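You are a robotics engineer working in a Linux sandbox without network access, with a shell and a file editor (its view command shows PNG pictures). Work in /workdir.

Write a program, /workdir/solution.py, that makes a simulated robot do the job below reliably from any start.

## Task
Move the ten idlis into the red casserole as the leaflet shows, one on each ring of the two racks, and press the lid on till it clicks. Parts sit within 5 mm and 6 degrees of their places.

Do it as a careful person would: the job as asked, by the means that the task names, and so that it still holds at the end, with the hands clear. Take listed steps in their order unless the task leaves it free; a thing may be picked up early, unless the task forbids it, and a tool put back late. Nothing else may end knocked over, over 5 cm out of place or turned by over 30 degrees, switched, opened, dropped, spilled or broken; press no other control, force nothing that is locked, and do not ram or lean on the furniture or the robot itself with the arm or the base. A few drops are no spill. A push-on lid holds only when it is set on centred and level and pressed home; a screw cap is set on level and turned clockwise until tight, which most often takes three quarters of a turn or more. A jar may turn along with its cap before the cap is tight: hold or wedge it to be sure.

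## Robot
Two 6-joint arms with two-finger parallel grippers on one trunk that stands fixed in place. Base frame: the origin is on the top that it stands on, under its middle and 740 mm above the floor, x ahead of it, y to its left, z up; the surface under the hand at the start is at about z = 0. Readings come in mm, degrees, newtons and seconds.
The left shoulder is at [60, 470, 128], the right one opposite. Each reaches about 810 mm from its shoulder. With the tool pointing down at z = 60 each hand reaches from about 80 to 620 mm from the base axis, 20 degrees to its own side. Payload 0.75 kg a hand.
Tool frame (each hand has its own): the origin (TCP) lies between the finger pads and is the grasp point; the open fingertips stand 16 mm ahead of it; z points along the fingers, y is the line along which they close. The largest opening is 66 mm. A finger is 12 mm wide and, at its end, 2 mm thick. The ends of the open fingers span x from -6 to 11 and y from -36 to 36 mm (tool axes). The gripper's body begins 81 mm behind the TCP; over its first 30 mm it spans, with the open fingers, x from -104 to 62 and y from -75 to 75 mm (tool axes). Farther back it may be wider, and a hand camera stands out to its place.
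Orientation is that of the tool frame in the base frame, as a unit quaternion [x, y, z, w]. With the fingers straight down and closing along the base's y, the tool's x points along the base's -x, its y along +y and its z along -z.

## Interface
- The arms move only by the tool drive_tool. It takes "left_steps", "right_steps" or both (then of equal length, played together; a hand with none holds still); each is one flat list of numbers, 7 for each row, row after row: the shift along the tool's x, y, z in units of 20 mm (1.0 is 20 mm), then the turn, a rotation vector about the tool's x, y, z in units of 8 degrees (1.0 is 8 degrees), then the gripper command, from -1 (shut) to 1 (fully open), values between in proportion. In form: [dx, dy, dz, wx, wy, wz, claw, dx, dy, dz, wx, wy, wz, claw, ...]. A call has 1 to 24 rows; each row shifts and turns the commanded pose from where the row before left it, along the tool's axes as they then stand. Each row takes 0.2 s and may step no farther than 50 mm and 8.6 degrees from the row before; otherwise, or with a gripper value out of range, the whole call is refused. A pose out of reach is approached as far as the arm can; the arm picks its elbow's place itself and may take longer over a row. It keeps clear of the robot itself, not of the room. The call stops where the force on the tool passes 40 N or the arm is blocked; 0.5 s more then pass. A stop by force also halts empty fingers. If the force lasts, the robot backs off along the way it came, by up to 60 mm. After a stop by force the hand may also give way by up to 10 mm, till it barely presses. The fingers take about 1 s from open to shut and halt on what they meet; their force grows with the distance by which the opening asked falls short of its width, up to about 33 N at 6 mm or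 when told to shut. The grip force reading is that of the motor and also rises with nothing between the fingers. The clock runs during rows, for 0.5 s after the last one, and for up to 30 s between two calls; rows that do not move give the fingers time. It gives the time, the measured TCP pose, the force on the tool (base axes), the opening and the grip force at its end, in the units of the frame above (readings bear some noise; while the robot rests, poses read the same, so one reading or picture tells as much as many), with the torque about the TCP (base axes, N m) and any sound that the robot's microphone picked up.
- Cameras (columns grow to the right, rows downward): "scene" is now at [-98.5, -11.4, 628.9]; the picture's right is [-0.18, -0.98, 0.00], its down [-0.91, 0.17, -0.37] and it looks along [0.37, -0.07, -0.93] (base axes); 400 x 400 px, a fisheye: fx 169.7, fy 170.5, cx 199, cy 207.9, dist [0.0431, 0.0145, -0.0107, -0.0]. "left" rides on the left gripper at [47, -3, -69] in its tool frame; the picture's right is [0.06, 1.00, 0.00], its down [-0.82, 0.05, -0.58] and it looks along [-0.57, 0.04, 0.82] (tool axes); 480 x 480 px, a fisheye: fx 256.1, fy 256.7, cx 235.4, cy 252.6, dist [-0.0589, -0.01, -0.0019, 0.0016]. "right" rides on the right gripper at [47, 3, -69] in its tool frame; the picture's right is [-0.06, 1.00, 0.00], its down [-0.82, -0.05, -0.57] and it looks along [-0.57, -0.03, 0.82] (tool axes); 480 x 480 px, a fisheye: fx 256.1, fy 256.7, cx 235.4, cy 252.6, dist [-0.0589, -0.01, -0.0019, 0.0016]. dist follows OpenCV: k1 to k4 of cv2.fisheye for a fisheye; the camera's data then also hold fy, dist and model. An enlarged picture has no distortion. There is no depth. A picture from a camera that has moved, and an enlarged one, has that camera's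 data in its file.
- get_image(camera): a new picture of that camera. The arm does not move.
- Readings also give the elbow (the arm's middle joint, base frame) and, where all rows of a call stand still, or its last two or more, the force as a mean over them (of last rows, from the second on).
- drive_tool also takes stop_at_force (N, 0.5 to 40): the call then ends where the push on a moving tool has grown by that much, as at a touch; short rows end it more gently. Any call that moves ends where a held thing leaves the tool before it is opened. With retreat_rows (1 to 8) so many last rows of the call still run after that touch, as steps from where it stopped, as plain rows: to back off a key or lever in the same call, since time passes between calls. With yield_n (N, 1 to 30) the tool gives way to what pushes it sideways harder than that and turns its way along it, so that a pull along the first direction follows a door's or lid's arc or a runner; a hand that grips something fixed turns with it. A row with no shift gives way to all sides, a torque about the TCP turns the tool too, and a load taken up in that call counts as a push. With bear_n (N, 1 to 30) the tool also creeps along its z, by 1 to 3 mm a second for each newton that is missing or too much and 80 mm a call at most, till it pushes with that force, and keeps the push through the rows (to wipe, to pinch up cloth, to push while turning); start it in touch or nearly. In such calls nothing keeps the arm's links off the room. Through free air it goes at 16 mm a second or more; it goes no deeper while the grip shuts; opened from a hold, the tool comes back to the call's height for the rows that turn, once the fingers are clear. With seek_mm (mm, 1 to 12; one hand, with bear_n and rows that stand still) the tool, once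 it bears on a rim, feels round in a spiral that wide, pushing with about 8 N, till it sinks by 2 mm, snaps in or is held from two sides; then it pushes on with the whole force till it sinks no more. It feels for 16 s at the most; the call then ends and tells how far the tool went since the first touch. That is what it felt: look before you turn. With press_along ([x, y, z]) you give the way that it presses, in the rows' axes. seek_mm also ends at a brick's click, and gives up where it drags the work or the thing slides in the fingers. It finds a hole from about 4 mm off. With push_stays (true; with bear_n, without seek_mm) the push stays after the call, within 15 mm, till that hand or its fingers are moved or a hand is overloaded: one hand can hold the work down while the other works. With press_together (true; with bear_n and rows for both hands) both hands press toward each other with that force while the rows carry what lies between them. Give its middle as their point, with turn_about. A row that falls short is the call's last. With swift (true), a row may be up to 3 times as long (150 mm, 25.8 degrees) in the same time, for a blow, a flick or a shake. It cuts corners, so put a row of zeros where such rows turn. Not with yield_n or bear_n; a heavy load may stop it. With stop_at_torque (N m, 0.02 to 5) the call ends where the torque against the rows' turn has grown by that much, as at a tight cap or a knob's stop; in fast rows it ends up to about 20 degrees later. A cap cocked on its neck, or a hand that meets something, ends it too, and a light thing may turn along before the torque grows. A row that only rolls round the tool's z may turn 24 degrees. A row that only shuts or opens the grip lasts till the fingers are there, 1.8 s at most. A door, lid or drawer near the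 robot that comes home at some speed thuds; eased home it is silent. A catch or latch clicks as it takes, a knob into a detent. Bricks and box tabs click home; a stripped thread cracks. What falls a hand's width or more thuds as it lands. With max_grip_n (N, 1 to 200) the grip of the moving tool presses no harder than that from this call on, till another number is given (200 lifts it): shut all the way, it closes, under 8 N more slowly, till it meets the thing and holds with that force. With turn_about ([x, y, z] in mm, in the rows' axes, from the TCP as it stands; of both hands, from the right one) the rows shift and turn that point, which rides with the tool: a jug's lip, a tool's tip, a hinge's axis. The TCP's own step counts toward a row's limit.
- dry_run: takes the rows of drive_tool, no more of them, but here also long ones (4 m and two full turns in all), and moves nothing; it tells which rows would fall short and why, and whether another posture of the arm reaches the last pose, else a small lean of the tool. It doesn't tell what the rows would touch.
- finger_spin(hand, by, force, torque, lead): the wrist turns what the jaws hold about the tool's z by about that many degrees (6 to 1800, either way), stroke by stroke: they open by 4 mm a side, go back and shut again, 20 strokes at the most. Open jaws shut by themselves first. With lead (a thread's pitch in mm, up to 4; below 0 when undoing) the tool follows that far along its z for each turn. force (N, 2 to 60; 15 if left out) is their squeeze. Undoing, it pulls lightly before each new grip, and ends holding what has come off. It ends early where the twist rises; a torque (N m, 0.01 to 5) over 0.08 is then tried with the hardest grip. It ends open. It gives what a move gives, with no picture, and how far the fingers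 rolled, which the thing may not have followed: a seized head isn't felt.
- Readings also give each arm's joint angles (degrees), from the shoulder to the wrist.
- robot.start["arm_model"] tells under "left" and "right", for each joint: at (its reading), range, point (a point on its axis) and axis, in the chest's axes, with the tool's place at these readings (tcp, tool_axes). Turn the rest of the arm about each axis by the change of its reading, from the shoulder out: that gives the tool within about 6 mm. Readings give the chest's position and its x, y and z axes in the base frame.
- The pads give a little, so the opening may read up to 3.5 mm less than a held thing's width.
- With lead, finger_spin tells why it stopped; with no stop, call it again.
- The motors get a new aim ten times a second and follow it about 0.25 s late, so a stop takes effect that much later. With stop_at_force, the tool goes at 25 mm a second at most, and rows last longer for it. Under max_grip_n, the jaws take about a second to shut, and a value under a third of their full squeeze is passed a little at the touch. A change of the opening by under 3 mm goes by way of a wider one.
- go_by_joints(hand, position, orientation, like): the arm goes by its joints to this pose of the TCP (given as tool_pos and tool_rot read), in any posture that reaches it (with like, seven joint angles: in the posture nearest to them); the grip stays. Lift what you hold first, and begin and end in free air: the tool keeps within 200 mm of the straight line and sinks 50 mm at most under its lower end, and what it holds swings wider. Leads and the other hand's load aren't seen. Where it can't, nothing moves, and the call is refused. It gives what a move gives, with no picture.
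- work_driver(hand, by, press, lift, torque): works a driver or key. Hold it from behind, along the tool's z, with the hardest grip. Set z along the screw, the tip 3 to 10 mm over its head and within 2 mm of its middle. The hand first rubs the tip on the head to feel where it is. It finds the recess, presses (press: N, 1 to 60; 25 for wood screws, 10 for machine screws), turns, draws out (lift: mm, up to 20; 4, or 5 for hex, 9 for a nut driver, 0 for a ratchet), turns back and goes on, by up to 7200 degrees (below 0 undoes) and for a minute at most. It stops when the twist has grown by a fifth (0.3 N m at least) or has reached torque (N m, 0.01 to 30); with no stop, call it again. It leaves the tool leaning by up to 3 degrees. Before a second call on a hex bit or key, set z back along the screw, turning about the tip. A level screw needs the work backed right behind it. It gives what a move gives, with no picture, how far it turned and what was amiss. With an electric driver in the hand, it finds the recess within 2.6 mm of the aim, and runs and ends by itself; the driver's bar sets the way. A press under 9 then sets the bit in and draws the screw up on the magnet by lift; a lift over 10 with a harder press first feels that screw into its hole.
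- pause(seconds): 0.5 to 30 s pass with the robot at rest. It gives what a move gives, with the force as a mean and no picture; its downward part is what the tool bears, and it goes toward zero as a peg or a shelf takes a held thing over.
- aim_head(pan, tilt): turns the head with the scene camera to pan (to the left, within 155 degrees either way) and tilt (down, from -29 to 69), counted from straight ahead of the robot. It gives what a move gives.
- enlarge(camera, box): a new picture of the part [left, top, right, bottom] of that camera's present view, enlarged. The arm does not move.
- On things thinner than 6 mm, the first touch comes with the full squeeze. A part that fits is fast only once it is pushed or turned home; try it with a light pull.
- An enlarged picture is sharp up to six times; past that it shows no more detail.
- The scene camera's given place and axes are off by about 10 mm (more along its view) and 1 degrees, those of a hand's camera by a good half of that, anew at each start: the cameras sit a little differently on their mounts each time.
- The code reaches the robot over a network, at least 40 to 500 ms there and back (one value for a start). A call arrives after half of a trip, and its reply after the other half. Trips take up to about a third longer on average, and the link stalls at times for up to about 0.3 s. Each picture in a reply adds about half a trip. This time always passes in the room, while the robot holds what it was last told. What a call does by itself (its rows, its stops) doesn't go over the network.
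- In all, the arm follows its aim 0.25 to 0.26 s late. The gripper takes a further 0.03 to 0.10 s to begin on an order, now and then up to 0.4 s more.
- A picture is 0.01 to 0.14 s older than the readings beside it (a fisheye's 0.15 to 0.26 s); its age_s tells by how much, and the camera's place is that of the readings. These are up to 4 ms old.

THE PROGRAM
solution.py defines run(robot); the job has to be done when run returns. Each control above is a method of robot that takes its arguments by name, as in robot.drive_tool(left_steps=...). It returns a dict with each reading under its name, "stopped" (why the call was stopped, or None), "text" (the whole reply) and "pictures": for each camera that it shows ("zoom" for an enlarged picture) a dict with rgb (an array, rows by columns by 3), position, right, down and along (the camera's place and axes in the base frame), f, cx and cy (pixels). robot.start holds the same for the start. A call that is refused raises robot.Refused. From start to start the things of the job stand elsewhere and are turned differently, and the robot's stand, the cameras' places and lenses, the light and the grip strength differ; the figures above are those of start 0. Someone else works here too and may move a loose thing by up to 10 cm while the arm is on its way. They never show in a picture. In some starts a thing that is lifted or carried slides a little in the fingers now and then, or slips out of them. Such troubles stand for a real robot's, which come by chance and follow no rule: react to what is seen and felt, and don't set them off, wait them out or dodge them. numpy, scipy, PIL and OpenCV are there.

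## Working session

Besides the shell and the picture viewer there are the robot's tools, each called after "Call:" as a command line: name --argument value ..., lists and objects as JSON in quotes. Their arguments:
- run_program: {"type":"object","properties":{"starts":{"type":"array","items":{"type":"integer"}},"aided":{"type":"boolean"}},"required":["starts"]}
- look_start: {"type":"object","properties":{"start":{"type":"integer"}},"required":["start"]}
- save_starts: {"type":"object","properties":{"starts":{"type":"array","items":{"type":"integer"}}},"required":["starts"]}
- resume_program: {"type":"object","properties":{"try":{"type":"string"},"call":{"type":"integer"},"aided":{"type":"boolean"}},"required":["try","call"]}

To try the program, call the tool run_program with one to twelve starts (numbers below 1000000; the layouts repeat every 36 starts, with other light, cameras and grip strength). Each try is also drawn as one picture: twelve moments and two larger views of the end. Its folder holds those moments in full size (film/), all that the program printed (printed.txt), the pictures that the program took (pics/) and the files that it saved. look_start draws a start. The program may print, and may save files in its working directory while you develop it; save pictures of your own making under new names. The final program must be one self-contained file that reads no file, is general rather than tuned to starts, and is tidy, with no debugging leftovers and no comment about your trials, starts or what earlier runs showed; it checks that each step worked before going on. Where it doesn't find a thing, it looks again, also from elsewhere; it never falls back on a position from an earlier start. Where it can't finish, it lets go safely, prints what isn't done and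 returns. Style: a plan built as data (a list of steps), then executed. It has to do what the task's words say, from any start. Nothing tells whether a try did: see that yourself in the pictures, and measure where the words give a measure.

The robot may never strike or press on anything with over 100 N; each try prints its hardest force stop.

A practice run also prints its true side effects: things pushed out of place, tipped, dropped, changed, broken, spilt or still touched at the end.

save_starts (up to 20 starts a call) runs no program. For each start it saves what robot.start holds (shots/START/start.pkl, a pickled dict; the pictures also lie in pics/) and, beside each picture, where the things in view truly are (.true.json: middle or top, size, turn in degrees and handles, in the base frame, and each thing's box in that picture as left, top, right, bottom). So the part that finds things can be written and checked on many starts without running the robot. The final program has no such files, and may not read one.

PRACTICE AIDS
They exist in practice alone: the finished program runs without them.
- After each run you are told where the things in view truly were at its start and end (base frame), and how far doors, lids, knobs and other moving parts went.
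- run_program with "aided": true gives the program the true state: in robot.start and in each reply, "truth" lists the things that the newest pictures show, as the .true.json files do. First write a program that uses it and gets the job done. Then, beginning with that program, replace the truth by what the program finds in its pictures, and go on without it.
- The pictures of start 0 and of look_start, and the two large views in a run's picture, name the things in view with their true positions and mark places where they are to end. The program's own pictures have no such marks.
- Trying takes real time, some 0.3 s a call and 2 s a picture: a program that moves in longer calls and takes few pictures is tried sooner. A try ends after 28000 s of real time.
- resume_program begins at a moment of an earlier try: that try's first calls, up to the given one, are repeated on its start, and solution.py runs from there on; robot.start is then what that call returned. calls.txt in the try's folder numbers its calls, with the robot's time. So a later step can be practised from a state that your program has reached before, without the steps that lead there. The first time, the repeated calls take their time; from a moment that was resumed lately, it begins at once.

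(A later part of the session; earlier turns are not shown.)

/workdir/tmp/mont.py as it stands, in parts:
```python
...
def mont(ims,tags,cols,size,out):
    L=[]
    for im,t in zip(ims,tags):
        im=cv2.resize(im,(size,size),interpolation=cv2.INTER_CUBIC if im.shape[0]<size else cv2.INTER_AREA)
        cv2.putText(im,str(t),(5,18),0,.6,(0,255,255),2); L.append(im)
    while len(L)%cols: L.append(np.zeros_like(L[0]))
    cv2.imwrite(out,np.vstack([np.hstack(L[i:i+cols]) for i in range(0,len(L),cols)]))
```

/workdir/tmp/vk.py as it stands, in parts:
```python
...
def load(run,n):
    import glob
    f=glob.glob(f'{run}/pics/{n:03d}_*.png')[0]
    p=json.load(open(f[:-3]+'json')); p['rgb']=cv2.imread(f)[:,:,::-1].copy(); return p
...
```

View /workdir/tmp/a.png

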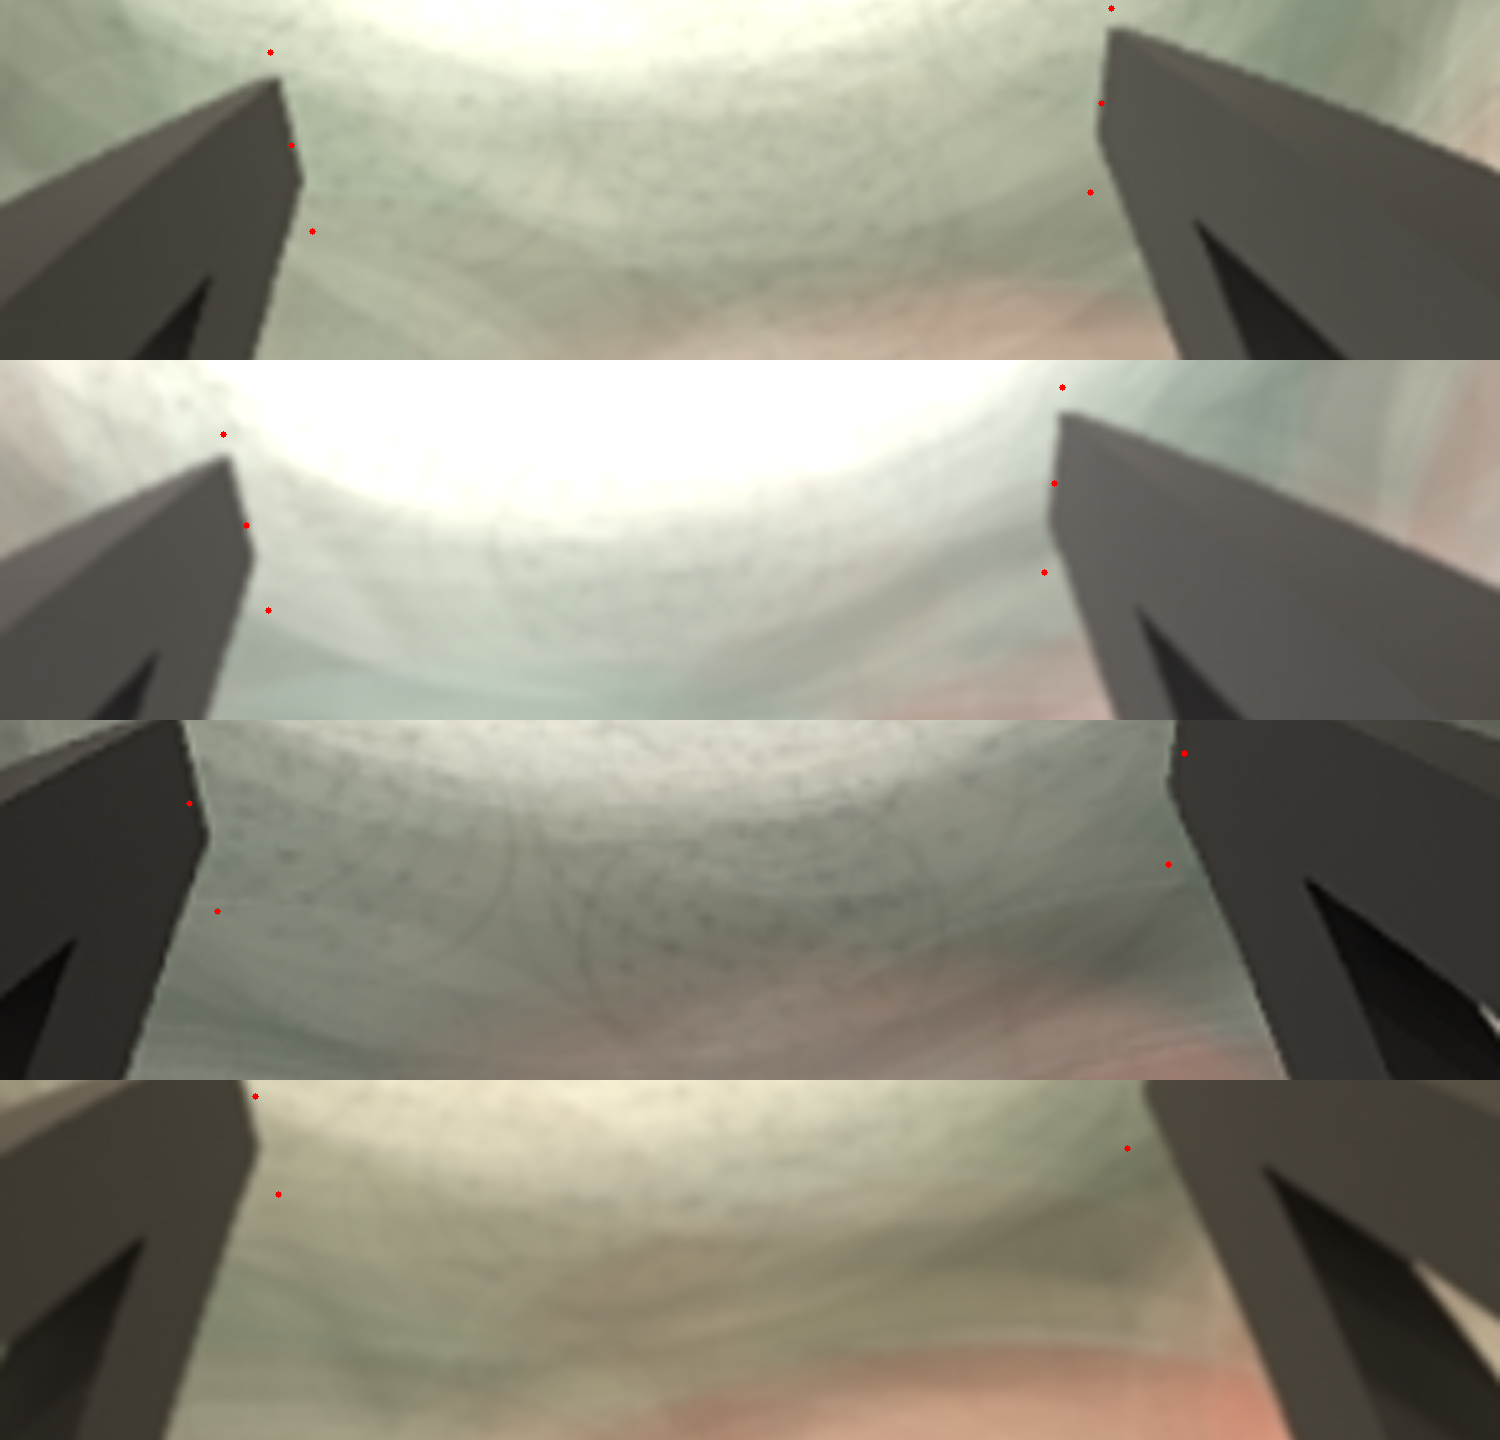

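```bash
cd /workdir && ls && cat src/geo.py && cat src/view.py && cat tmp/exp_main.py && cat tmp/mont.py
```

```text
pics
runs
shots
solution.py
src
start0
tmp
import cv2
import numpy as np
from scipy import ndimage, optimize, spatial
from scipy.spatial.transform import Rotation


# ---------------------------------------------------------------- geometry

def turn(axis, degrees):
    return Rotation.from_euler(axis, degrees, degrees=True).as_matrix()


def frame(place=(0, 0, 0), axes=np.eye(3)):
    pose = np.eye(4)
    pose[:3, :3], pose[:3, 3] = axes, place
    return pose


def carry(pose, points):
    return np.asarray(points, float) @ pose[:3, :3].T + pose[:3, 3]


def nudged(pose, change):
    """The pose shifted by change[:3] (mm) and turned about its origin by change[3:] (degrees)."""
    spin = cv2.Rodrigues(np.radians(np.asarray(change[3:], float)))[0]
    return frame(pose[:3, 3] + change[:3], spin @ pose[:3, :3])


def change_between(old, new):
    spin = Rotation.from_matrix(new[:3, :3] @ old[:3, :3].T).as_rotvec(degrees=True)
    return np.r_[new[:3, 3] - old[:3, 3], spin]


def circle(radius, z=0.0, count=120):
    angle = np.arange(count) * 2 * np.pi / count
    return np.c_[radius * np.cos(angle), radius * np.sin(angle), np.full(count, float(z))]


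def unit(vectors):
    return vectors / (np.linalg.norm(vectors, axis=-1, keepdims=True) + 1e-12)


def wrap(degrees, period=360):
    return (degrees + period / 2) % period - period / 2


SHOULDER = {"left": np.array([60.0, 470.0, 128.0]), "right": np.array([60.0, -470.0, 128.0])}
UPPER_ARM, UPPER_ARM_SLANT, FOREARM, HAND_LENGTH = 305.9, 11.3, 300.0, 199.7


def tool_axes(yaw, pitch=0.0):
    """Fingers down, then leaning by pitch away from the hand camera, then turned by yaw."""
    return turn("z", yaw) @ turn("y", 180 - pitch)


def joints_for(side, pose):
    wrist = pose[:3, 3] - HAND_LENGTH * pose[:3, 2] - SHOULDER[side]
    span = min(np.linalg.norm(wrist), UPPER_ARM + FOREARM - 1e-3)
    swing = np.degrees(np.arctan2(wrist[1], wrist[0]))
    lean = np.degrees(np.arctan2(np.hypot(*wrist[:2]), wrist[2]))
    upper = lean - np.degrees(np.arccos((UPPER_ARM**2 + span**2 - FOREARM**2) / (2 * UPPER_ARM * span)))
    fore = lean + np.degrees(np.arccos((FOREARM**2 + span**2 - UPPER_ARM**2) / (2 * FOREARM * span)))
    rest = (turn("z", swing) @ turn("y", fore)).T @ pose[:3, :3]
    roll = np.degrees(np.arctan2(rest[1, 2], rest[0, 2]))
    bend = np.degrees(np.arccos(np.clip(rest[2, 2], -1, 1)))
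    spin = np.degrees(np.arctan2(rest[2, 1], -rest[2, 0]))
    lift = upper - UPPER_ARM_SLANT
    return np.array([swing, lift, fore - lift, roll, bend, spin])


def pose_for(side, joints):
    swing, lift, elbow, roll, bend, spin = joints
    upper = turn("z", swing) @ turn("y", lift + UPPER_ARM_SLANT)
    fore = turn("z", swing) @ turn("y", lift + elbow)
    axes = fore @ turn("z", roll) @ turn("y", bend) @ turn("z", spin)
    place = SHOULDER[side] + UPPER_ARM * upper[:, 2] + FOREARM * fore[:, 2] + HAND_LENGTH * axes[:, 2]
    return frame(place, axes)


# ---------------------------------------------------------------- pictures

class View:
    """A picture with its lens and the camera's pose (right, down, along) in the base frame."""

    def __init__(self, picture):
        self.rgb = np.asarray(picture["rgb"], np.float32)
        self.grey = np.log(self.rgb.mean(axis=2) + 8)
        self.red = (self.rgb[..., 0] - self.rgb[..., 1]) / (self.rgb[..., 0] + self.rgb[..., 1] + 16)
        axes = np.array([picture["right"], picture["down"], picture["along"]], float).T
        self.pose = frame(picture["position"], Rotation.from_matrix(axes).as_matrix())
        self.focal = np.array([picture["f"], picture.get("fy", picture["f"])])
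        self.middle = np.array([picture["cx"], picture["cy"]])
        self.lens = np.asarray(picture["dist"], float) if "dist" in picture else None

    @property
    def eye(self):
        return self.pose[:3, 3]

    def spread(self, angle):
        return 1 + np.polyval(np.r_[self.lens[::-1], 0], angle**2)

    def project(self, points):
        local = (np.asarray(points, float) - self.eye) @ self.pose[:3, :3]
        if self.lens is None:
            return local[..., :2] / np.maximum(local[..., 2:], 1e-3) * self.focal + self.middle
        aside = np.hypot(local[..., 0], local[..., 1]) + 1e-9
        angle = np.minimum(np.arctan2(aside, local[..., 2]), 1.5)
        return local[..., :2] * (angle * self.spread(angle) / aside)[..., None] * self.focal + self.middle

    def rays(self, pixels):
        flat = (np.asarray(pixels, float) - self.middle) / self.focal
        depth = np.ones(flat.shape[:-1] + (1,))
        if self.lens is not None:
            bent = np.linalg.norm(flat, axis=-1, keepdims=True) + 1e-9
            angle = bent
            for _ in range(10):
                angle = bent / self.spread(np.minimum(angle, 1.5))
            flat, depth = flat * np.sin(angle) / bent, np.cos(angle)
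        return unit(np.concatenate([flat, depth], axis=-1)) @ self.pose[:3, :3].T

    def on_level(self, pixels, z):
        rays = self.rays(pixels)
        return self.eye + rays * ((z - self.eye[2]) / rays[..., 2:])

    def read(self, layer, pixels, outside=np.nan):
        pixels = np.asarray(pixels, np.float32)
        return cv2.remap(layer, pixels[..., 0], pixels[..., 1], cv2.INTER_LINEAR,
                         borderMode=cv2.BORDER_CONSTANT, borderValue=[float(outside)] * 4)

    def flat_pixels(self, pose, half, step):
        """Where a square grid in the pose's xy plane lies in the picture (rows along y), and its scale."""
        scale = np.arange(-half, half + step / 2, step)
        x, y = np.meshgrid(scale, scale)
        return self.project(carry(pose, np.dstack([x, y, np.zeros_like(x)]))), scale


def solve_pose(view, pose, model, pixels, across, prior, slack, noise):
    """The pose that brings model points to their pixels, measured along `across`, held near the prior."""
    def misses(change):
        moved = nudged(pose, change)
        miss = ((view.project(carry(moved, model)) - pixels) * across).sum(axis=1) / noise
        softened = np.sign(miss) * np.sqrt(4 * np.log1p(miss**2 / 4))
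        return np.r_[softened, change_between(prior, moved) / slack]

    return nudged(pose, optimize.least_squares(misses, np.zeros(6), diff_step=None, max_nfev=15).x)


# ---------------------------------------------------------------- racks

RING_SPREAD = 63.0
RINGS = circle(RING_SPREAD, count=5)
RING_HOLES = np.vstack([circle(7, count=5), circle(15, count=10), circle(23, count=15)])
HOLES = (RINGS[:, None] + RING_HOLES).reshape(-1, 3)


def find_holes(view, pose, half):
    """Small dark spots in the pose's plane, as points of that plane."""
    step = 0.5
    pixels, scale = view.flat_pixels(pose, half, step)
    grey = view.read(view.grey, pixels, outside=0)
    fine = cv2.GaussianBlur(grey, (0, 0), 0.7 / step)
    around = cv2.morphologyEx(fine, cv2.MORPH_CLOSE, cv2.getStructuringElement(cv2.MORPH_ELLIPSE, (11, 11)))
    bend = cv2.GaussianBlur(grey, (0, 0), 1.1 / step)
    xx, yy, xy = (cv2.Sobel(bend, cv2.CV_32F, *order) for order in ((2, 0), (0, 2), (1, 1)))
    spot = (xx + yy) / 2 - np.hypot((xx - yy) / 2, xy)
    peaks = (spot == cv2.dilate(spot, np.ones((9, 9)))) & (spot > 0.012) & (around - fine > 0.08) & (around > 3.6)
    peaks[[0, -1]] = peaks[:, [0, -1]] = False
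    row, column = np.nonzero(peaks)

    def between(before, after):
        return (after - before) / (2 * (2 * bend_peak - before - after) + 1e-9)

    bend_peak = spot[row, column]
    x = scale[column] + step * between(spot[row, column - 1], spot[row, column + 1])
    y = scale[row] + step * between(spot[row - 1, column], spot[row + 1, column])
    return np.c_[x, y, np.zeros_like(x)]


def guess_holes(holes, half, reach):
    """Lays the pattern of five rings over the spots; gives where each of its holes should be."""
    size = 2 * int(half) + 1
    votes = np.histogram2d(holes[:, 1], holes[:, 0], size, [[-size / 2, size / 2]] * 2)[0].astype(np.float32)
    radius = np.hypot(*np.mgrid[-28:29, -28:29])
    bands = [sum(np.exp(-(radius - r * grow)**2 / 2) for r in (7, 15, 23)) for grow in (0.94, 1.0, 1.06)]
    ring = np.max([cv2.filter2D(votes, -1, (band - 0.45 * (radius < 28)).astype(np.float32)) for band in bands], 0)
    near = cv2.dilate(np.maximum(ring, 0)**2, np.ones((9, 9)))
    allowed = np.hypot(*(np.mgrid[:size, :size] - size // 2)) <= reach
    best = (-1,)
    for yaw in range(-36, 36, 3):
        middles = RINGS @ turn("z", yaw).T
        total = sum(np.roll(near, (-round(y), -round(x)), (0, 1)) for x, y, _ in middles)
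        total = cv2.GaussianBlur(total, (0, 0), 2.5) * allowed
        row, column = np.unravel_index(total.argmax(), total.shape)
        best = max(best, (total[row, column], yaw, column, row))
    _, yaw, column, row = best
    middles = RINGS @ turn("z", yaw).T + [column, row, 0]
    for middle in middles:
        left, top = np.clip(np.round(middle[:2]).astype(int) - 7, 0, size - 15)
        patch = ring[top:top + 15, left:left + 15]
        if patch.max() > 4:
            middle[:2] = np.add([left, top], np.unravel_index(patch.argmax(), patch.shape)[::-1])
    guess = (middles[:, None] + RING_HOLES @ turn("z", yaw).T).reshape(-1, 3) - [size // 2, size // 2, 0]
    return frame([column - size // 2, row - size // 2, 0], turn("z", yaw)), guess


def fit_rack(view, prior, slack, reach=0):
    """The pose of a rack's top face from its holes, and how many of them show on each ring.

    With reach the rack is sought that far around the prior and at any turn; else it is followed."""
    half = 100 + reach
    spots = find_holes(view, prior, half)
    if len(spots) < 6:
        return prior, np.zeros(5, int)
    shift, guess = guess_holes(spots, half, reach) if reach else (np.eye(4), HOLES)
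    pose = prior @ shift
    anchor = pose if reach else prior
    tree, pixels = spatial.cKDTree(spots), view.project(carry(prior, spots))
    for gate, noise in ((3.5, 1.5), (2.5, 0.7), (1.5, 0.4), (1.2, None)):
        distance, nearest = tree.query(guess)
        hit = distance < gate
        if noise is None or hit.sum() < 6:
            break
        pose = solve_pose(view, pose, np.repeat(HOLES[hit], 2, 0), np.repeat(pixels[nearest[hit]], 2, 0),
                          np.tile(np.eye(2), (hit.sum(), 1)), anchor, slack, noise)
        rays = (carry(pose, HOLES) - view.eye) @ prior[:3, :3]
        eye = (view.eye - prior[:3, 3]) @ prior[:3, :3]
        guess = eye - rays * eye[2] / rays[:, 2:]
    return pose, hit.reshape(5, -1).sum(axis=1)
import pickle
def run(robot):
    r=robot.start; log=[]; rng=np.random.default_rng(0)
    def meas(r,h): return frame(r[h+'_tool_pos'],Rotation.from_quat(r[h+'_tool_rot']).as_matrix())
    cmd={h:meas(r,h) for h in SHOULDER}
    T={t['name']:t for t in r['truth']}
    def go(h,P,g=1):
        nonlocal r
        q0,q1=joints_for(h,cmd[h]),joints_for(h,P); p0=cmd[h]
        n=1
        while True:
            path=[pose_for(h,q0+(q1-q0)*k/n) for k in range(n+1)]
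            for k in range(n+1): path[k][:3,3]=p0[:3,3]+(P[:3,3]-p0[:3,3])*k/n
            ch=np.array([change_between(a,b) for a,b in zip(path,path[1:])])
            if np.linalg.norm(ch[:,:3],axis=1).max()<40 and np.linalg.norm(ch[:,3:],axis=1).max()<8.4: break
            n+=1
        rows=[[*(a[:3,:3].T@c[:3]/20),*(a[:3,:3].T@c[3:]/8),g] for a,c in zip(path,ch)]+[[0]*6+[g]]
        for i in range(0,len(rows),24):
            r=robot.drive_tool(**{h+'_steps':[float(v) for row in rows[i:i+24] for v in row]})
            odd=[k for k in r if not k.startswith(('left_','right_','chest','head','time','text','truth','pictures','stopped')) and 'allow' not in k]
            if odd or r['stopped']: print('ODD',r['stopped'],[(k,r[k]) for k in odd])
        cmd[h]=P
        log.append(dict(kind='go',h=h,cmd=P,meas=meas(r,h),q=r[h+'_joint angles'],F=r[h+'_contact_force']))
    def pic(h,name):
        x=robot.get_image(camera=h)
        log.append(dict(kind='pic',h=h,name=name,true=T[name],pic=x['pictures'][h],meas=meas(r,h),cmd=cmd[h]))
    for name,n in (('small rack',12),('large rack',6)):
        c=np.array(T[name]['centre']); az=np.degrees(np.arctan2(c[1]+470,c[0]-60))
        go('right',frame([c[0]-20,c[1],190],tool_axes(az,10)))
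        for k in range(n):
            yaw=az+rng.uniform(-150,150) if name[0]=='s' else az+rng.uniform(-60,60)
            pitch=rng.uniform(0,20) if name[0]=='s' else rng.uniform(10,25)
            p=c+[*rng.uniform(-25,25,2),0]; p[2]=rng.uniform(130,170)
            go('right',frame(p,tool_axes(yaw,pitch))); pic('right',name)
            if k%3==0:
                go('right',frame(p-[0,0,50],tool_axes(yaw,pitch))); pic('right',name)
                for j in range(3):
                    go('right',nudged(cmd['right'],np.r_[rng.uniform(-8,8,3),0,0,0])); pic('right',name)
                go('right',frame(p,tool_axes(yaw,pitch)))
    pickle.dump(log,open('log.pkl','wb'))
import pickle,cv2,numpy as np,sys
def mont(ims,tags,cols,size,out):
    L=[]
    for im,t in zip(ims,tags):
        im=cv2.resize(im,(size,size),interpolation=cv2.INTER_CUBIC if im.shape[0]<size else cv2.INTER_AREA)
        cv2.putText(im,str(t),(5,18),0,.6,(0,255,255),2); L.append(im)
    while len(L)%cols: L.append(np.zeros_like(L[0]))
    cv2.imwrite(out,np.vstack([np.hstack(L[i:i+cols]) for i in range(0,len(L),cols)]))
```

```bash
cd /workdir && ls shots/0 shots/0/pics && cat shots/0/pics/000_scene.true.json | head -150 && cat shots/0/pics/000_scene.json
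```

```text
shots/0:
pics
start.pkl

shots/0/pics:
000_left.json
000_left.png
000_left.true.json
000_right.json
000_right.png
000_right.true.json
000_scene.json
000_scene.png
000_scene.true.json
{"time_s": 0.0, "things": [{"name": "red casserole", "centre": [307.0, -172.0, 45.0], "size": [244.0, 244.0, 90.0], "yaw": -87.0, "tilt": 0, "foot_top_z": [0.0, 90.0], "box": [192, 139, 253, 196]}, {"name": "small rack", "centre": [321.0, -433.0, 16.0], "size": [202.0, 201.0, 31.0], "yaw": -96.0, "tilt": 0, "foot_top_z": [0.0, 31.0], "box": [251, 147, 292, 183]}, {"name": "small idli", "centre": [664.0, 161.0, 12.0], "size": [53.0, 53.0, 24.0], "yaw": 39.0, "tilt": 0, "foot_top_z": [0.0, 24.0], "box": [142, 126, 151, 134]}, {"name": "small idli", "centre": [334.0, 162.0, 17.0], "size": [53.0, 53.0, 24.0], "yaw": -23.0, "tilt": 0, "foot_top_z": [5.0, 29.0], "box": [140, 173, 152, 184]}, {"name": "small idli", "centre": [155.0, 151.0, 12.0], "size": [53.0, 53.0, 24.0], "yaw": -45.0, "tilt": 0, "foot_top_z": [0.0, 24.0], "box": [144, 209, 157, 222]}, {"name": "small idli", "centre": [266.0, 69.0, 17.0], "size": [53.0, 53.0, 24.0], "yaw": 111.0, "tilt": 0, "foot_top_z": [5.0, 29.0], "box": [161, 182, 174, 193]}, {"name": "small idli", "centre": [185.0, 260.0, 12.0], "size": [53.0, 53.0, 24.0], "yaw": -139.0, "tilt": 0, "foot_top_z": [0.0, 24.0], "box": [119, 207, 132, 220]}, {"name": "large rack", "centre": [601.0, -535.0, 16.0], "size": [220.0, 219.0, 31.0], "yaw": -152.0, "tilt": 0, "foot_top_z": [0.0, 31.0], "box": [249, 111, 288, 140]}, {"name": "small idli", "centre": [504.0, 33.0, 12.0], "size": [53.0, 53.0, 24.0], "yaw": 48.0, "tilt": 0, "foot_top_z": [0.0, 24.0], "box": [165, 142, 176, 151]}, {"name": "small idli", "centre": [644.0, 328.0, 12.0], "size": [53.0, 53.0, 24.0],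 "yaw": 89.0, "tilt": 0, "foot_top_z": [0.0, 24.0]}, {"name": "small idli", "centre": [461.0, 414.0, 12.0], "size": [53.0, 53.0, 24.0], "yaw": 58.0, "tilt": 0, "foot_top_z": [0.0, 24.0], "box": [95, 163, 105, 173]}, {"name": "small idli", "centre": [456.0, 199.0, 17.0], "size": [53.0, 53.0, 24.0], "yaw": 86.0, "tilt": 0, "foot_top_z": [5.0, 29.0], "box": [133, 154, 143, 164]}, {"name": "small idli", "centre": [506.0, -90.0, 12.0], "size": [53.0, 53.0, 24.0], "yaw": 90.0, "tilt": 0, "foot_top_z": [0.0, 24.0], "box": [190, 137, 201, 146]}, {"name": "red lid", "centre": [254.0, -700.0, 27.0], "size": [244.0, 244.0, 54.0], "yaw": 95.0, "tilt": 0, "foot_top_z": [0.0, 54.0], "box": [298, 149, 339, 191]}, {"name": "muslin-lined steamer plate", "centre": [315.0, 105.0, 17.0], "size": [194.0, 194.0, 34.0], "yaw": -90.0, "tilt": 0, "foot_top_z": [0.0, 34.0], "box": [137, 162, 181, 201]}, {"name": "muslin-lined steamer plate", "centre": [505.0, 235.0, 17.0], "size": [194.0, 194.0, 34.0], "yaw": -90.0, "tilt": 0, "foot_top_z": [0.0, 34.0], "box": [114, 139, 151, 171]}]}{"position": [-98.5, -11.4, 628.9], "right": [-0.1837, -0.983, 0.0], "down": [-0.9115, 0.1703, -0.3744], "along": [0.368, -0.0688, -0.9273], "f": 169.7, "cx": 199.0, "cy": 207.9, "fy": 170.5, "dist": [0.0431, 0.0145, -0.0107, -0.0], "model": "fisheye", "age_s": 0.22}
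```

View /workdir/start0/pics/000_scene.png

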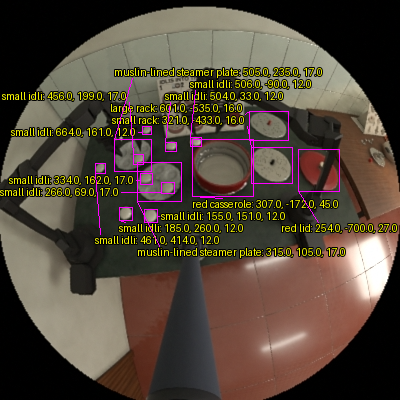

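```bash
cd /workdir && ls runs runs/006_start0 runs/006_start0/pics runs/008_start1 && cat tmp/an3.py && cat runs/006_start0/printed.txt | head -50
```

```text
runs:
003_start1
004_start0
005_start0
006_start0
007_start0
008_start1
008_start10
008_start3
008_start8

runs/006_start0:
calls.txt
film
film.png
log.pkl
pics
printed.txt
solution.py

runs/006_start0/pics:
000_left.json
000_left.png
000_right.json
000_right.png
000_scene.json
000_scene.png
006_scene.json
006_scene.png
007_zoom.json
007_zoom.png
010_scene.json
010_scene.png
011_zoom.json
011_zoom.png
014_scene.json
014_scene.png
015_zoom.json
015_zoom.png
018_scene.json
018_scene.png
019_zoom.json
019_zoom.png
020_zoom.json
020_zoom.png
022_left.json
022_left.png
024_left.json
024_left.png
026_left.json
026_left.png
029_left.json
029_left.png
033_left.json
033_left.png
034_zoom.json
034_zoom.png
037_left.json
037_left.png
038_zoom.json
038_zoom.png

runs/008_start1:
calls.txt
film
film.png
log.pkl
pics
printed.txt
solution.py
exec(open('src/geo.py').read()+open('src/view.py').read())
import pickle
np.set_printoptions(suppress=True,linewidth=200,precision=2)
M={1:[4.1,-1.47,-2.9,-.3,-.2,-.1],3:[5.35,3.48,-2.2,.1,.17,-.07],8:[-10,-.82,12.7,0,.09,-.11],10:[-9.1,-1.75,.3,-.36,-.31,-.01]}
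rows=[];D={}
for s in M:
    L=[e for e in pickle.load(open(f'runs/008_start{s}/log.pkl','rb')) if e['kind']=='pic']
    V=[View(e['pic']) for e in L]
    mounts=np.array([change_between(np.eye(4),np.linalg.inv(e['meas'])@v.pose) for e,v in zip(L,V)])
    print(s,mounts.mean(0),mounts.std(0))
    v=V[0]; v.pose=nudged(np.eye(4),M[s])@nudged(np.eye(4),mounts.mean(0))
    mean=np.mean([x.rgb for x in V],0); D[s]=(mean,v.pose,L[0]['pic'])
    im=cv2.resize(np.clip(mean*1.6,0,255).astype(np.uint8)[190:310,100:400,::-1],None,fx=5,fy=5,interpolation=cv2.INTER_CUBIC)
    for x in (-6,2.5,11):
        for y in (-33,33):
            u=v.project([x,y,16]); cv2.circle(im,tuple(((u-[100,190]+.5)*5-.5).round().astype(int)),3,(0,0,255),-1)
    rows.append(im[60:420])
cv2.imwrite('tmp/a.png',np.vstack(rows)); pickle.dump(D,open('tmp/fing.pkl','wb'))
go [250. 520. 280.] t 2.6 [250.7 519.6 274.6] [-0.69  0.46  0.34] [-15.2, -29.4, 0.0, 108.8, 0.6, 101.4, -14.8] [-0.4, -0.4, -2.1] 66.3 0.0 None
go [480. -90. 400.] t 5.6 [ 380.9 -105.1  290.3] [0.11 0.   0.  ] [48.6, 40.9, 0.0, 13.7, 0.1, 125.4, 48.6] [-2.1, -2.2, -0.8] 66.0 0.1 None
go [400. -90. 400.] t 6.9 [ 307.7 -102.8  280. ] [-0.74  0.41  0.35] [48.6, 29.1, 0.0, 40.3, 19.6, 121.0, 66.9] [7.0, 7.9, 4.6] 66.0 0.2 None
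go [480. -90. 400.] t 8.5 [ 381.2 -106.2  289. ] [0.11 0.46 0.34] [48.4, 39.7, 0.0, 16.3, 0.5, 124.3, 48.2] [-3.4, -4.0, -2.8] 66.0 0.1 None
go [400. -90. 400.] t 11.3 [ 304.2 -105.9  285.4] [-0.68  0.35 -0.59] [48.6, 27.7, 0.0, 41.5, 19.6, 120.7, -22.1] [-3.5, -4.3, -4.7] 66.0 0.0 None
go [480. -90. 400.] t 14.4 [ 383.2 -107.7  289.6] [0.23 0.34 0.46] [48.1, 39.7, 0.0, 16.2, 0.5, 124.2, 48.0] [-2.6, -3.7, -1.8] 66.0 0.1 None
go [400. -90. 400.] t 15.4 [ 376.8 -106.5  286.2] [ 13.39 -16.01  91.55] [48.8, 40.5, 0.0, 15.3, 0.4, 125.9, 56.4] [-0.4, -0.9, -0.6] 66.0 0.0 None
go [ 330. -480.  280.] t 16.6 [ 385.1 -108.   284.6] [-0.46  0.8  -4.47] [47.9, 41.2, 0.0, 14.3, 0.4, 125.4, 52.7] [-1.2, -0.8, 0.4] 66.0 0.0 None
go [185. 260. 200.] t 20.7 [180.5 260.9 202. ] [ 0.31 -0.15 -0.05] [60.3, -22.0, 0.0, 117.0, -0.3, 85.1, 10.2] [-1.8, 2.5, -0.9] 66.3 0.1 None
go [185. 260. 120.] t 21.9 [184.2 257.2 124.5] [-0.35 -0.47 -0.05] [60.0, -17.9, 0.0, 128.9, -0.3, 68.5, 10.0] [-0.3, 0.8, 2.3] 66.3 0.0 None
go [185. 260.  70.] t 23.1 [185.6 258.   74. ] [-0.39 -0.57 -0.05] [59.6, -13.0, 0.0, 135.2, -0.3, 57.3, 9.7] [-0.6, -0.4, 1.9] 66.3 0.1 None
go [185. 260.  45.] t 24.1 [186.4 257.8  48.2] [-0.35 -0.47 -0.05] [59.4, -9.4, 0.0, 137.7, -0.3, 51.2, 9.5] [0.5, -1.1, 1.4] 66.3 0.1 None
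go [185. 260. 150.] t 25.5 [185.5 261.5 146.6] [ 0.46 -0.09 -0.05] [59.2, -19.3, 0.0, 125.7, -0.3, 74.0, 9.3] [0.3, -0.5, -2.5] 66.3 0.1 None
go [461. 414. 150.] t 27.7 [456.  415.8 148.4] [-0.48  0.64 -0.03] [7.3, -12.0, 0.0, 130.4, 3.0, 17.3, -3.1] [-3.0, 1.3, -0.1] 66.3 0.1 None
go [380. 425.  50.] t 29.0 [407.1 420.5  81.3] [-0.41  0.38  0.37] [8.1, -11.9, 0.0, 146.5, 5.1, 0.8, -4.5] [3.5, 0.3, 0.1] 66.3 0.0 None
go [420. 420.  40.] t 30.5 [441.4 415.2  71.2] [-0.25  0.63  0.31] [8.2, -3.9, 0.0, 140.4, 4.6, -0.9, -4.1] [-3.5, -0.1, 1.2] 66.3 0.0 None
```

```bash
cd /workdir && python -c "
import sys; sys.path.insert(0,'tmp')
from mont import *
import glob
fs=['019_zoom','020_zoom','022_left','024_left','026_left','029_left','033_left','034_zoom','038_zoom']
mont([cv2.imread('runs/006_start0/pics/%s.png'%f) for f in fs],fs,3,480,'tmp/a.png')
"
```

```text
(no output)
```

View /workdir/tmp/a.png

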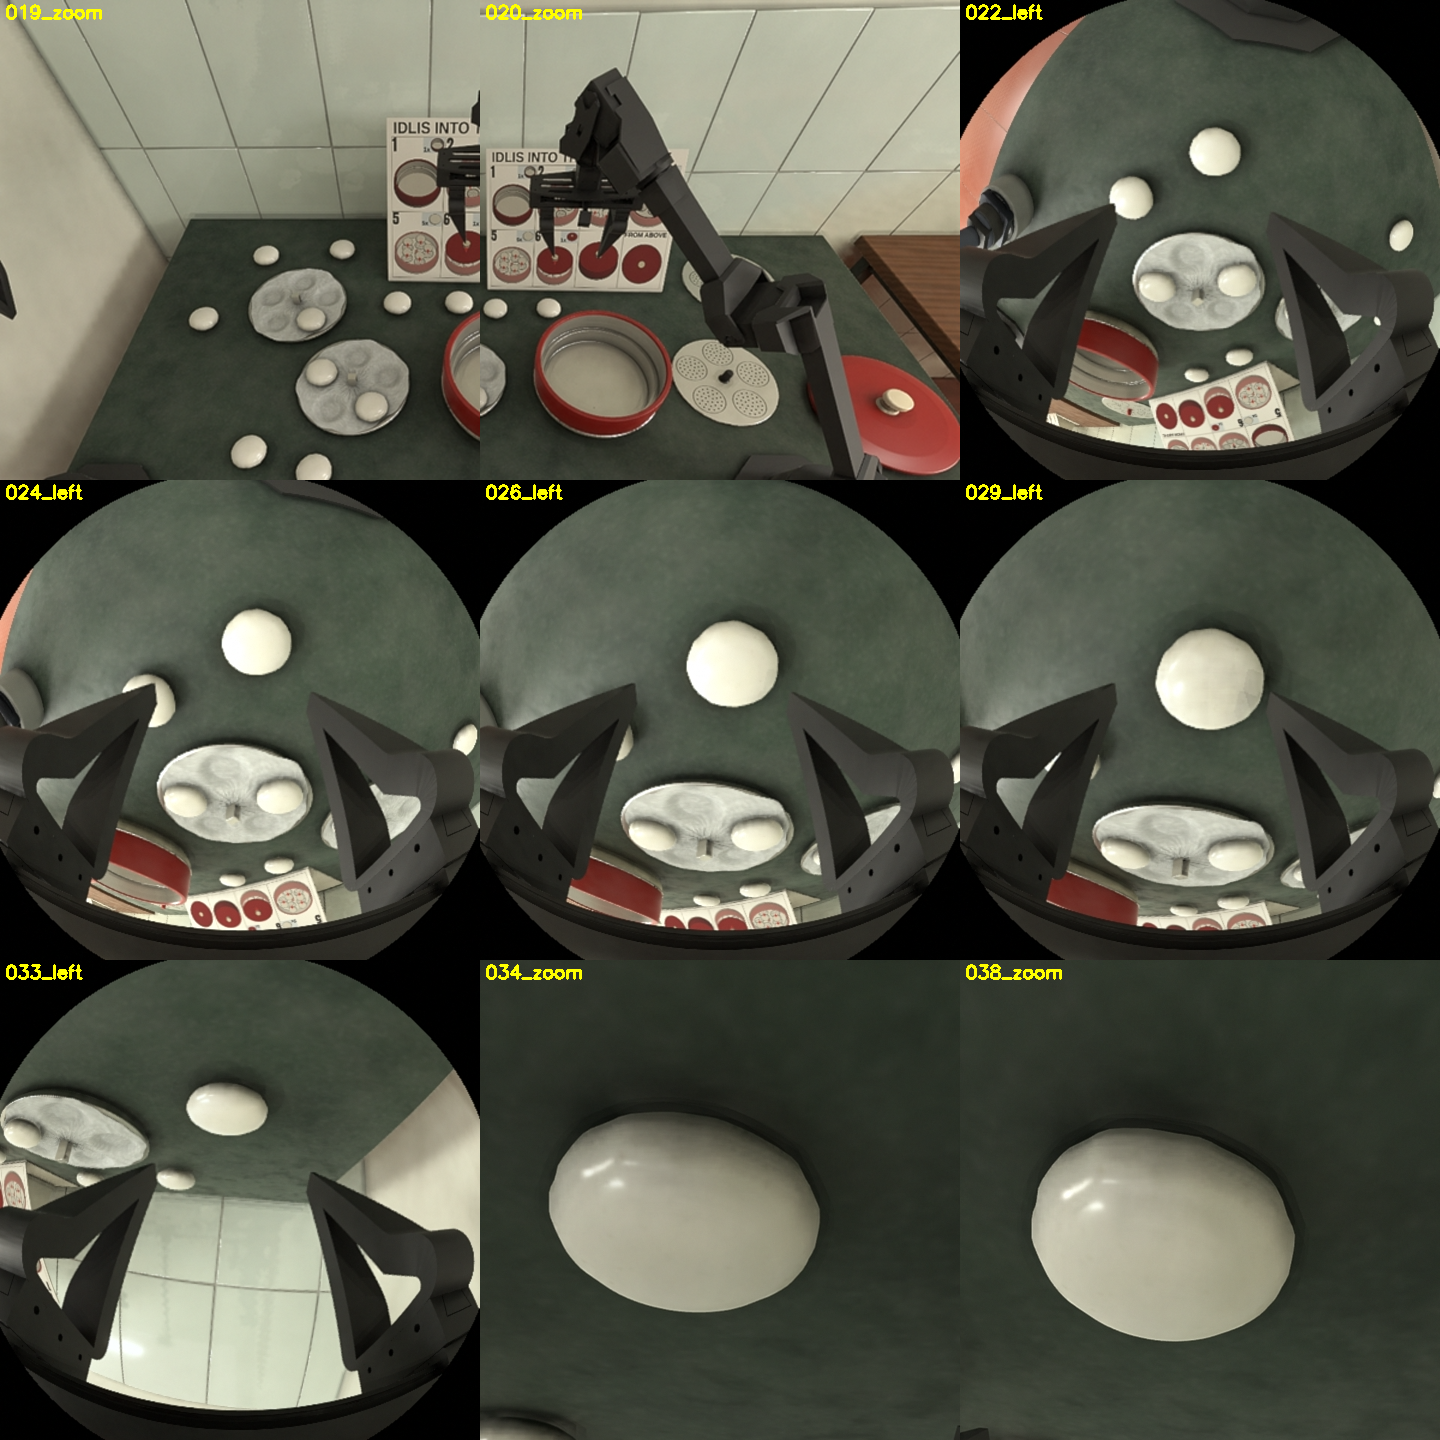

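```bash
cd /workdir && cat runs/006_start0/pics/019_zoom.json; echo; cat runs/006_start0/pics/020_zoom.json; echo; cat runs/006_start0/pics/018_scene.json; echo; grep -n "enlarge\|aim_head" runs/006_start0/calls.txt | cut -c1-200; python -c "
import json,numpy as np
for s in range(36):
    T=json.load(open(f'shots/{s}/pics/000_scene.true.json'))['things']
    print([(t['name'][:7],t['yaw']) for t in T if t['name'] in('red casserole',)],end=' ')
"; cat tmp/vk.py | head -30
```

```text
{"position": [-79.3, 0.1, 645.3], "right": [0.0013, -1.0, 0.0], "down": [-0.8193, -0.0011, -0.5734], "along": [0.5734, 0.0008, -0.8193], "f": 357.8, "cx": 337.7, "cy": 297.4, "age_s": 0.249}
{"position": [-79.3, 0.1, 645.3], "right": [0.0013, -1.0, 0.0], "down": [-0.8193, -0.0011, -0.5734], "along": [0.5734, 0.0008, -0.8193], "f": 309.2, "cx": 18.4, "cy": 296.0, "age_s": 0.243}
{"position": [-79.3, 0.1, 645.3], "right": [0.0013, -1.0, 0.0], "down": [-0.8192, -0.0011, -0.5735], "along": [0.5735, 0.0007, -0.8192], "f": 169.7, "cx": 199.0, "cy": 207.9, "fy": 170.5, "dist": [0.0431, 0.0145, -0.0107, -0.0], "model": "fisheye", "age_s": 0.222}
2:2 4.2 s aim_head
6:6 7.2 s enlarge
10:10 11.5 s enlarge
14:14 15.7 s enlarge
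16:16 18.2 s aim_head
18:18 18.4 s enlarge
19:19 18.6 s enlarge
32:32 29.2 s enlarge
35:35 30.8 s enlarge
[('red cas', -87.0)] [('red cas', -86.0)] [('red cas', -90.0)] [('red cas', -88.0)] [('red cas', -88.0)] [('red cas', -92.0)] [('red cas', 82.0)] [('red cas', -174.0)] [('red cas', -94.0)] [('red cas', 90.0)] [('red cas', -89.0)] [('red cas', -90.0)] [('red cas', 3.0)] [('red cas', -90.0)] [('red cas', -90.0)] [('red cas', 3.0)] [('red cas', -91.0)] [('red cas', -90.0)] [('red cas', -93.0)] [('red cas', -91.0)] [('red cas', -91.0)] [('red cas', -93.0)] [('red cas', -91.0)] [('red cas', -93.0)] [('red cas', -90.0)] [('red cas', -85.0)] [('red cas', -90.0)] [('red cas', -90.0)] [('red cas', -85.0)] [('red cas', -92.0)] [('red cas', -89.0)] [('red cas', -85.0)] [('red cas', -90.0)] [('red cas', -90.0)] [('red cas', -90.0)] [('red cas', -90.0)] import numpy as np, cv2, pickle, json
from scipy.spatial.transform import Rotation as R
from scipy.optimize import least_squares
from scipy import ndimage as ndi
class View:
    def __init__(s,p):
        s.rgb=np.asarray(p['rgb']).astype(np.float32); s.pos=np.array(p['position'],float)
        u,_,v=np.linalg.svd(np.array([p['right'],p['down'],p['along']],float)); s.axes=u@v
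        s.f=np.array([p['f'],p.get('fy',p['f'])]); s.c=np.array([p['cx'],p['cy']]); s.k=p.get('dist')
    def project(s,P):
        d=(np.asarray(P,float)-s.pos)@s.axes.T
        if s.k is None: return d[...,:2]/d[...,2:]*s.f+s.c
        r=np.hypot(d[...,0],d[...,1])+1e-9; t=np.arctan2(r,d[...,2]); k=s.k; t2=t*t
        td=t*(1+t2*(k[0]+t2*(k[1]+t2*(k[2]+t2*k[3]))))
        return d[...,:2]*(td/r)[...,None]*s.f+s.c
    def rays(s,uv):
        m=(np.asarray(uv,float)-s.c)/s.f
        if s.k is None: d=np.concatenate([m,np.ones(m.shape[:-1]+(1,))],-1)
        else:
            td=np.linalg.norm(m,axis=-1)+1e-9; t=td.copy(); k=s.k
            for _ in range(12):
                t2=t*t; t=td/(1+t2*(k[0]+t2*(k[1]+t2*(k[2]+t2*k[3]))))
            d=np.concatenate([m*(np.sin(t)/td)[...,None],np.cos(t)[...,None]],-1)
        d/=np.linalg.norm(d,axis=-1,keepdims=True)
        return d@s.axes
    def at(s,uv,z):
        d=s.rays(uv); return s.pos+d*((z-s.pos[2])/d[...,2])[...,None]
    def sample(s,P,img=None):
        uv=s.project(P).astype(np.float32)
        return cv2.remap(s.rgb if img is None else img,uv[...,0],uv[...,1],cv2.INTER_CUBIC)
```

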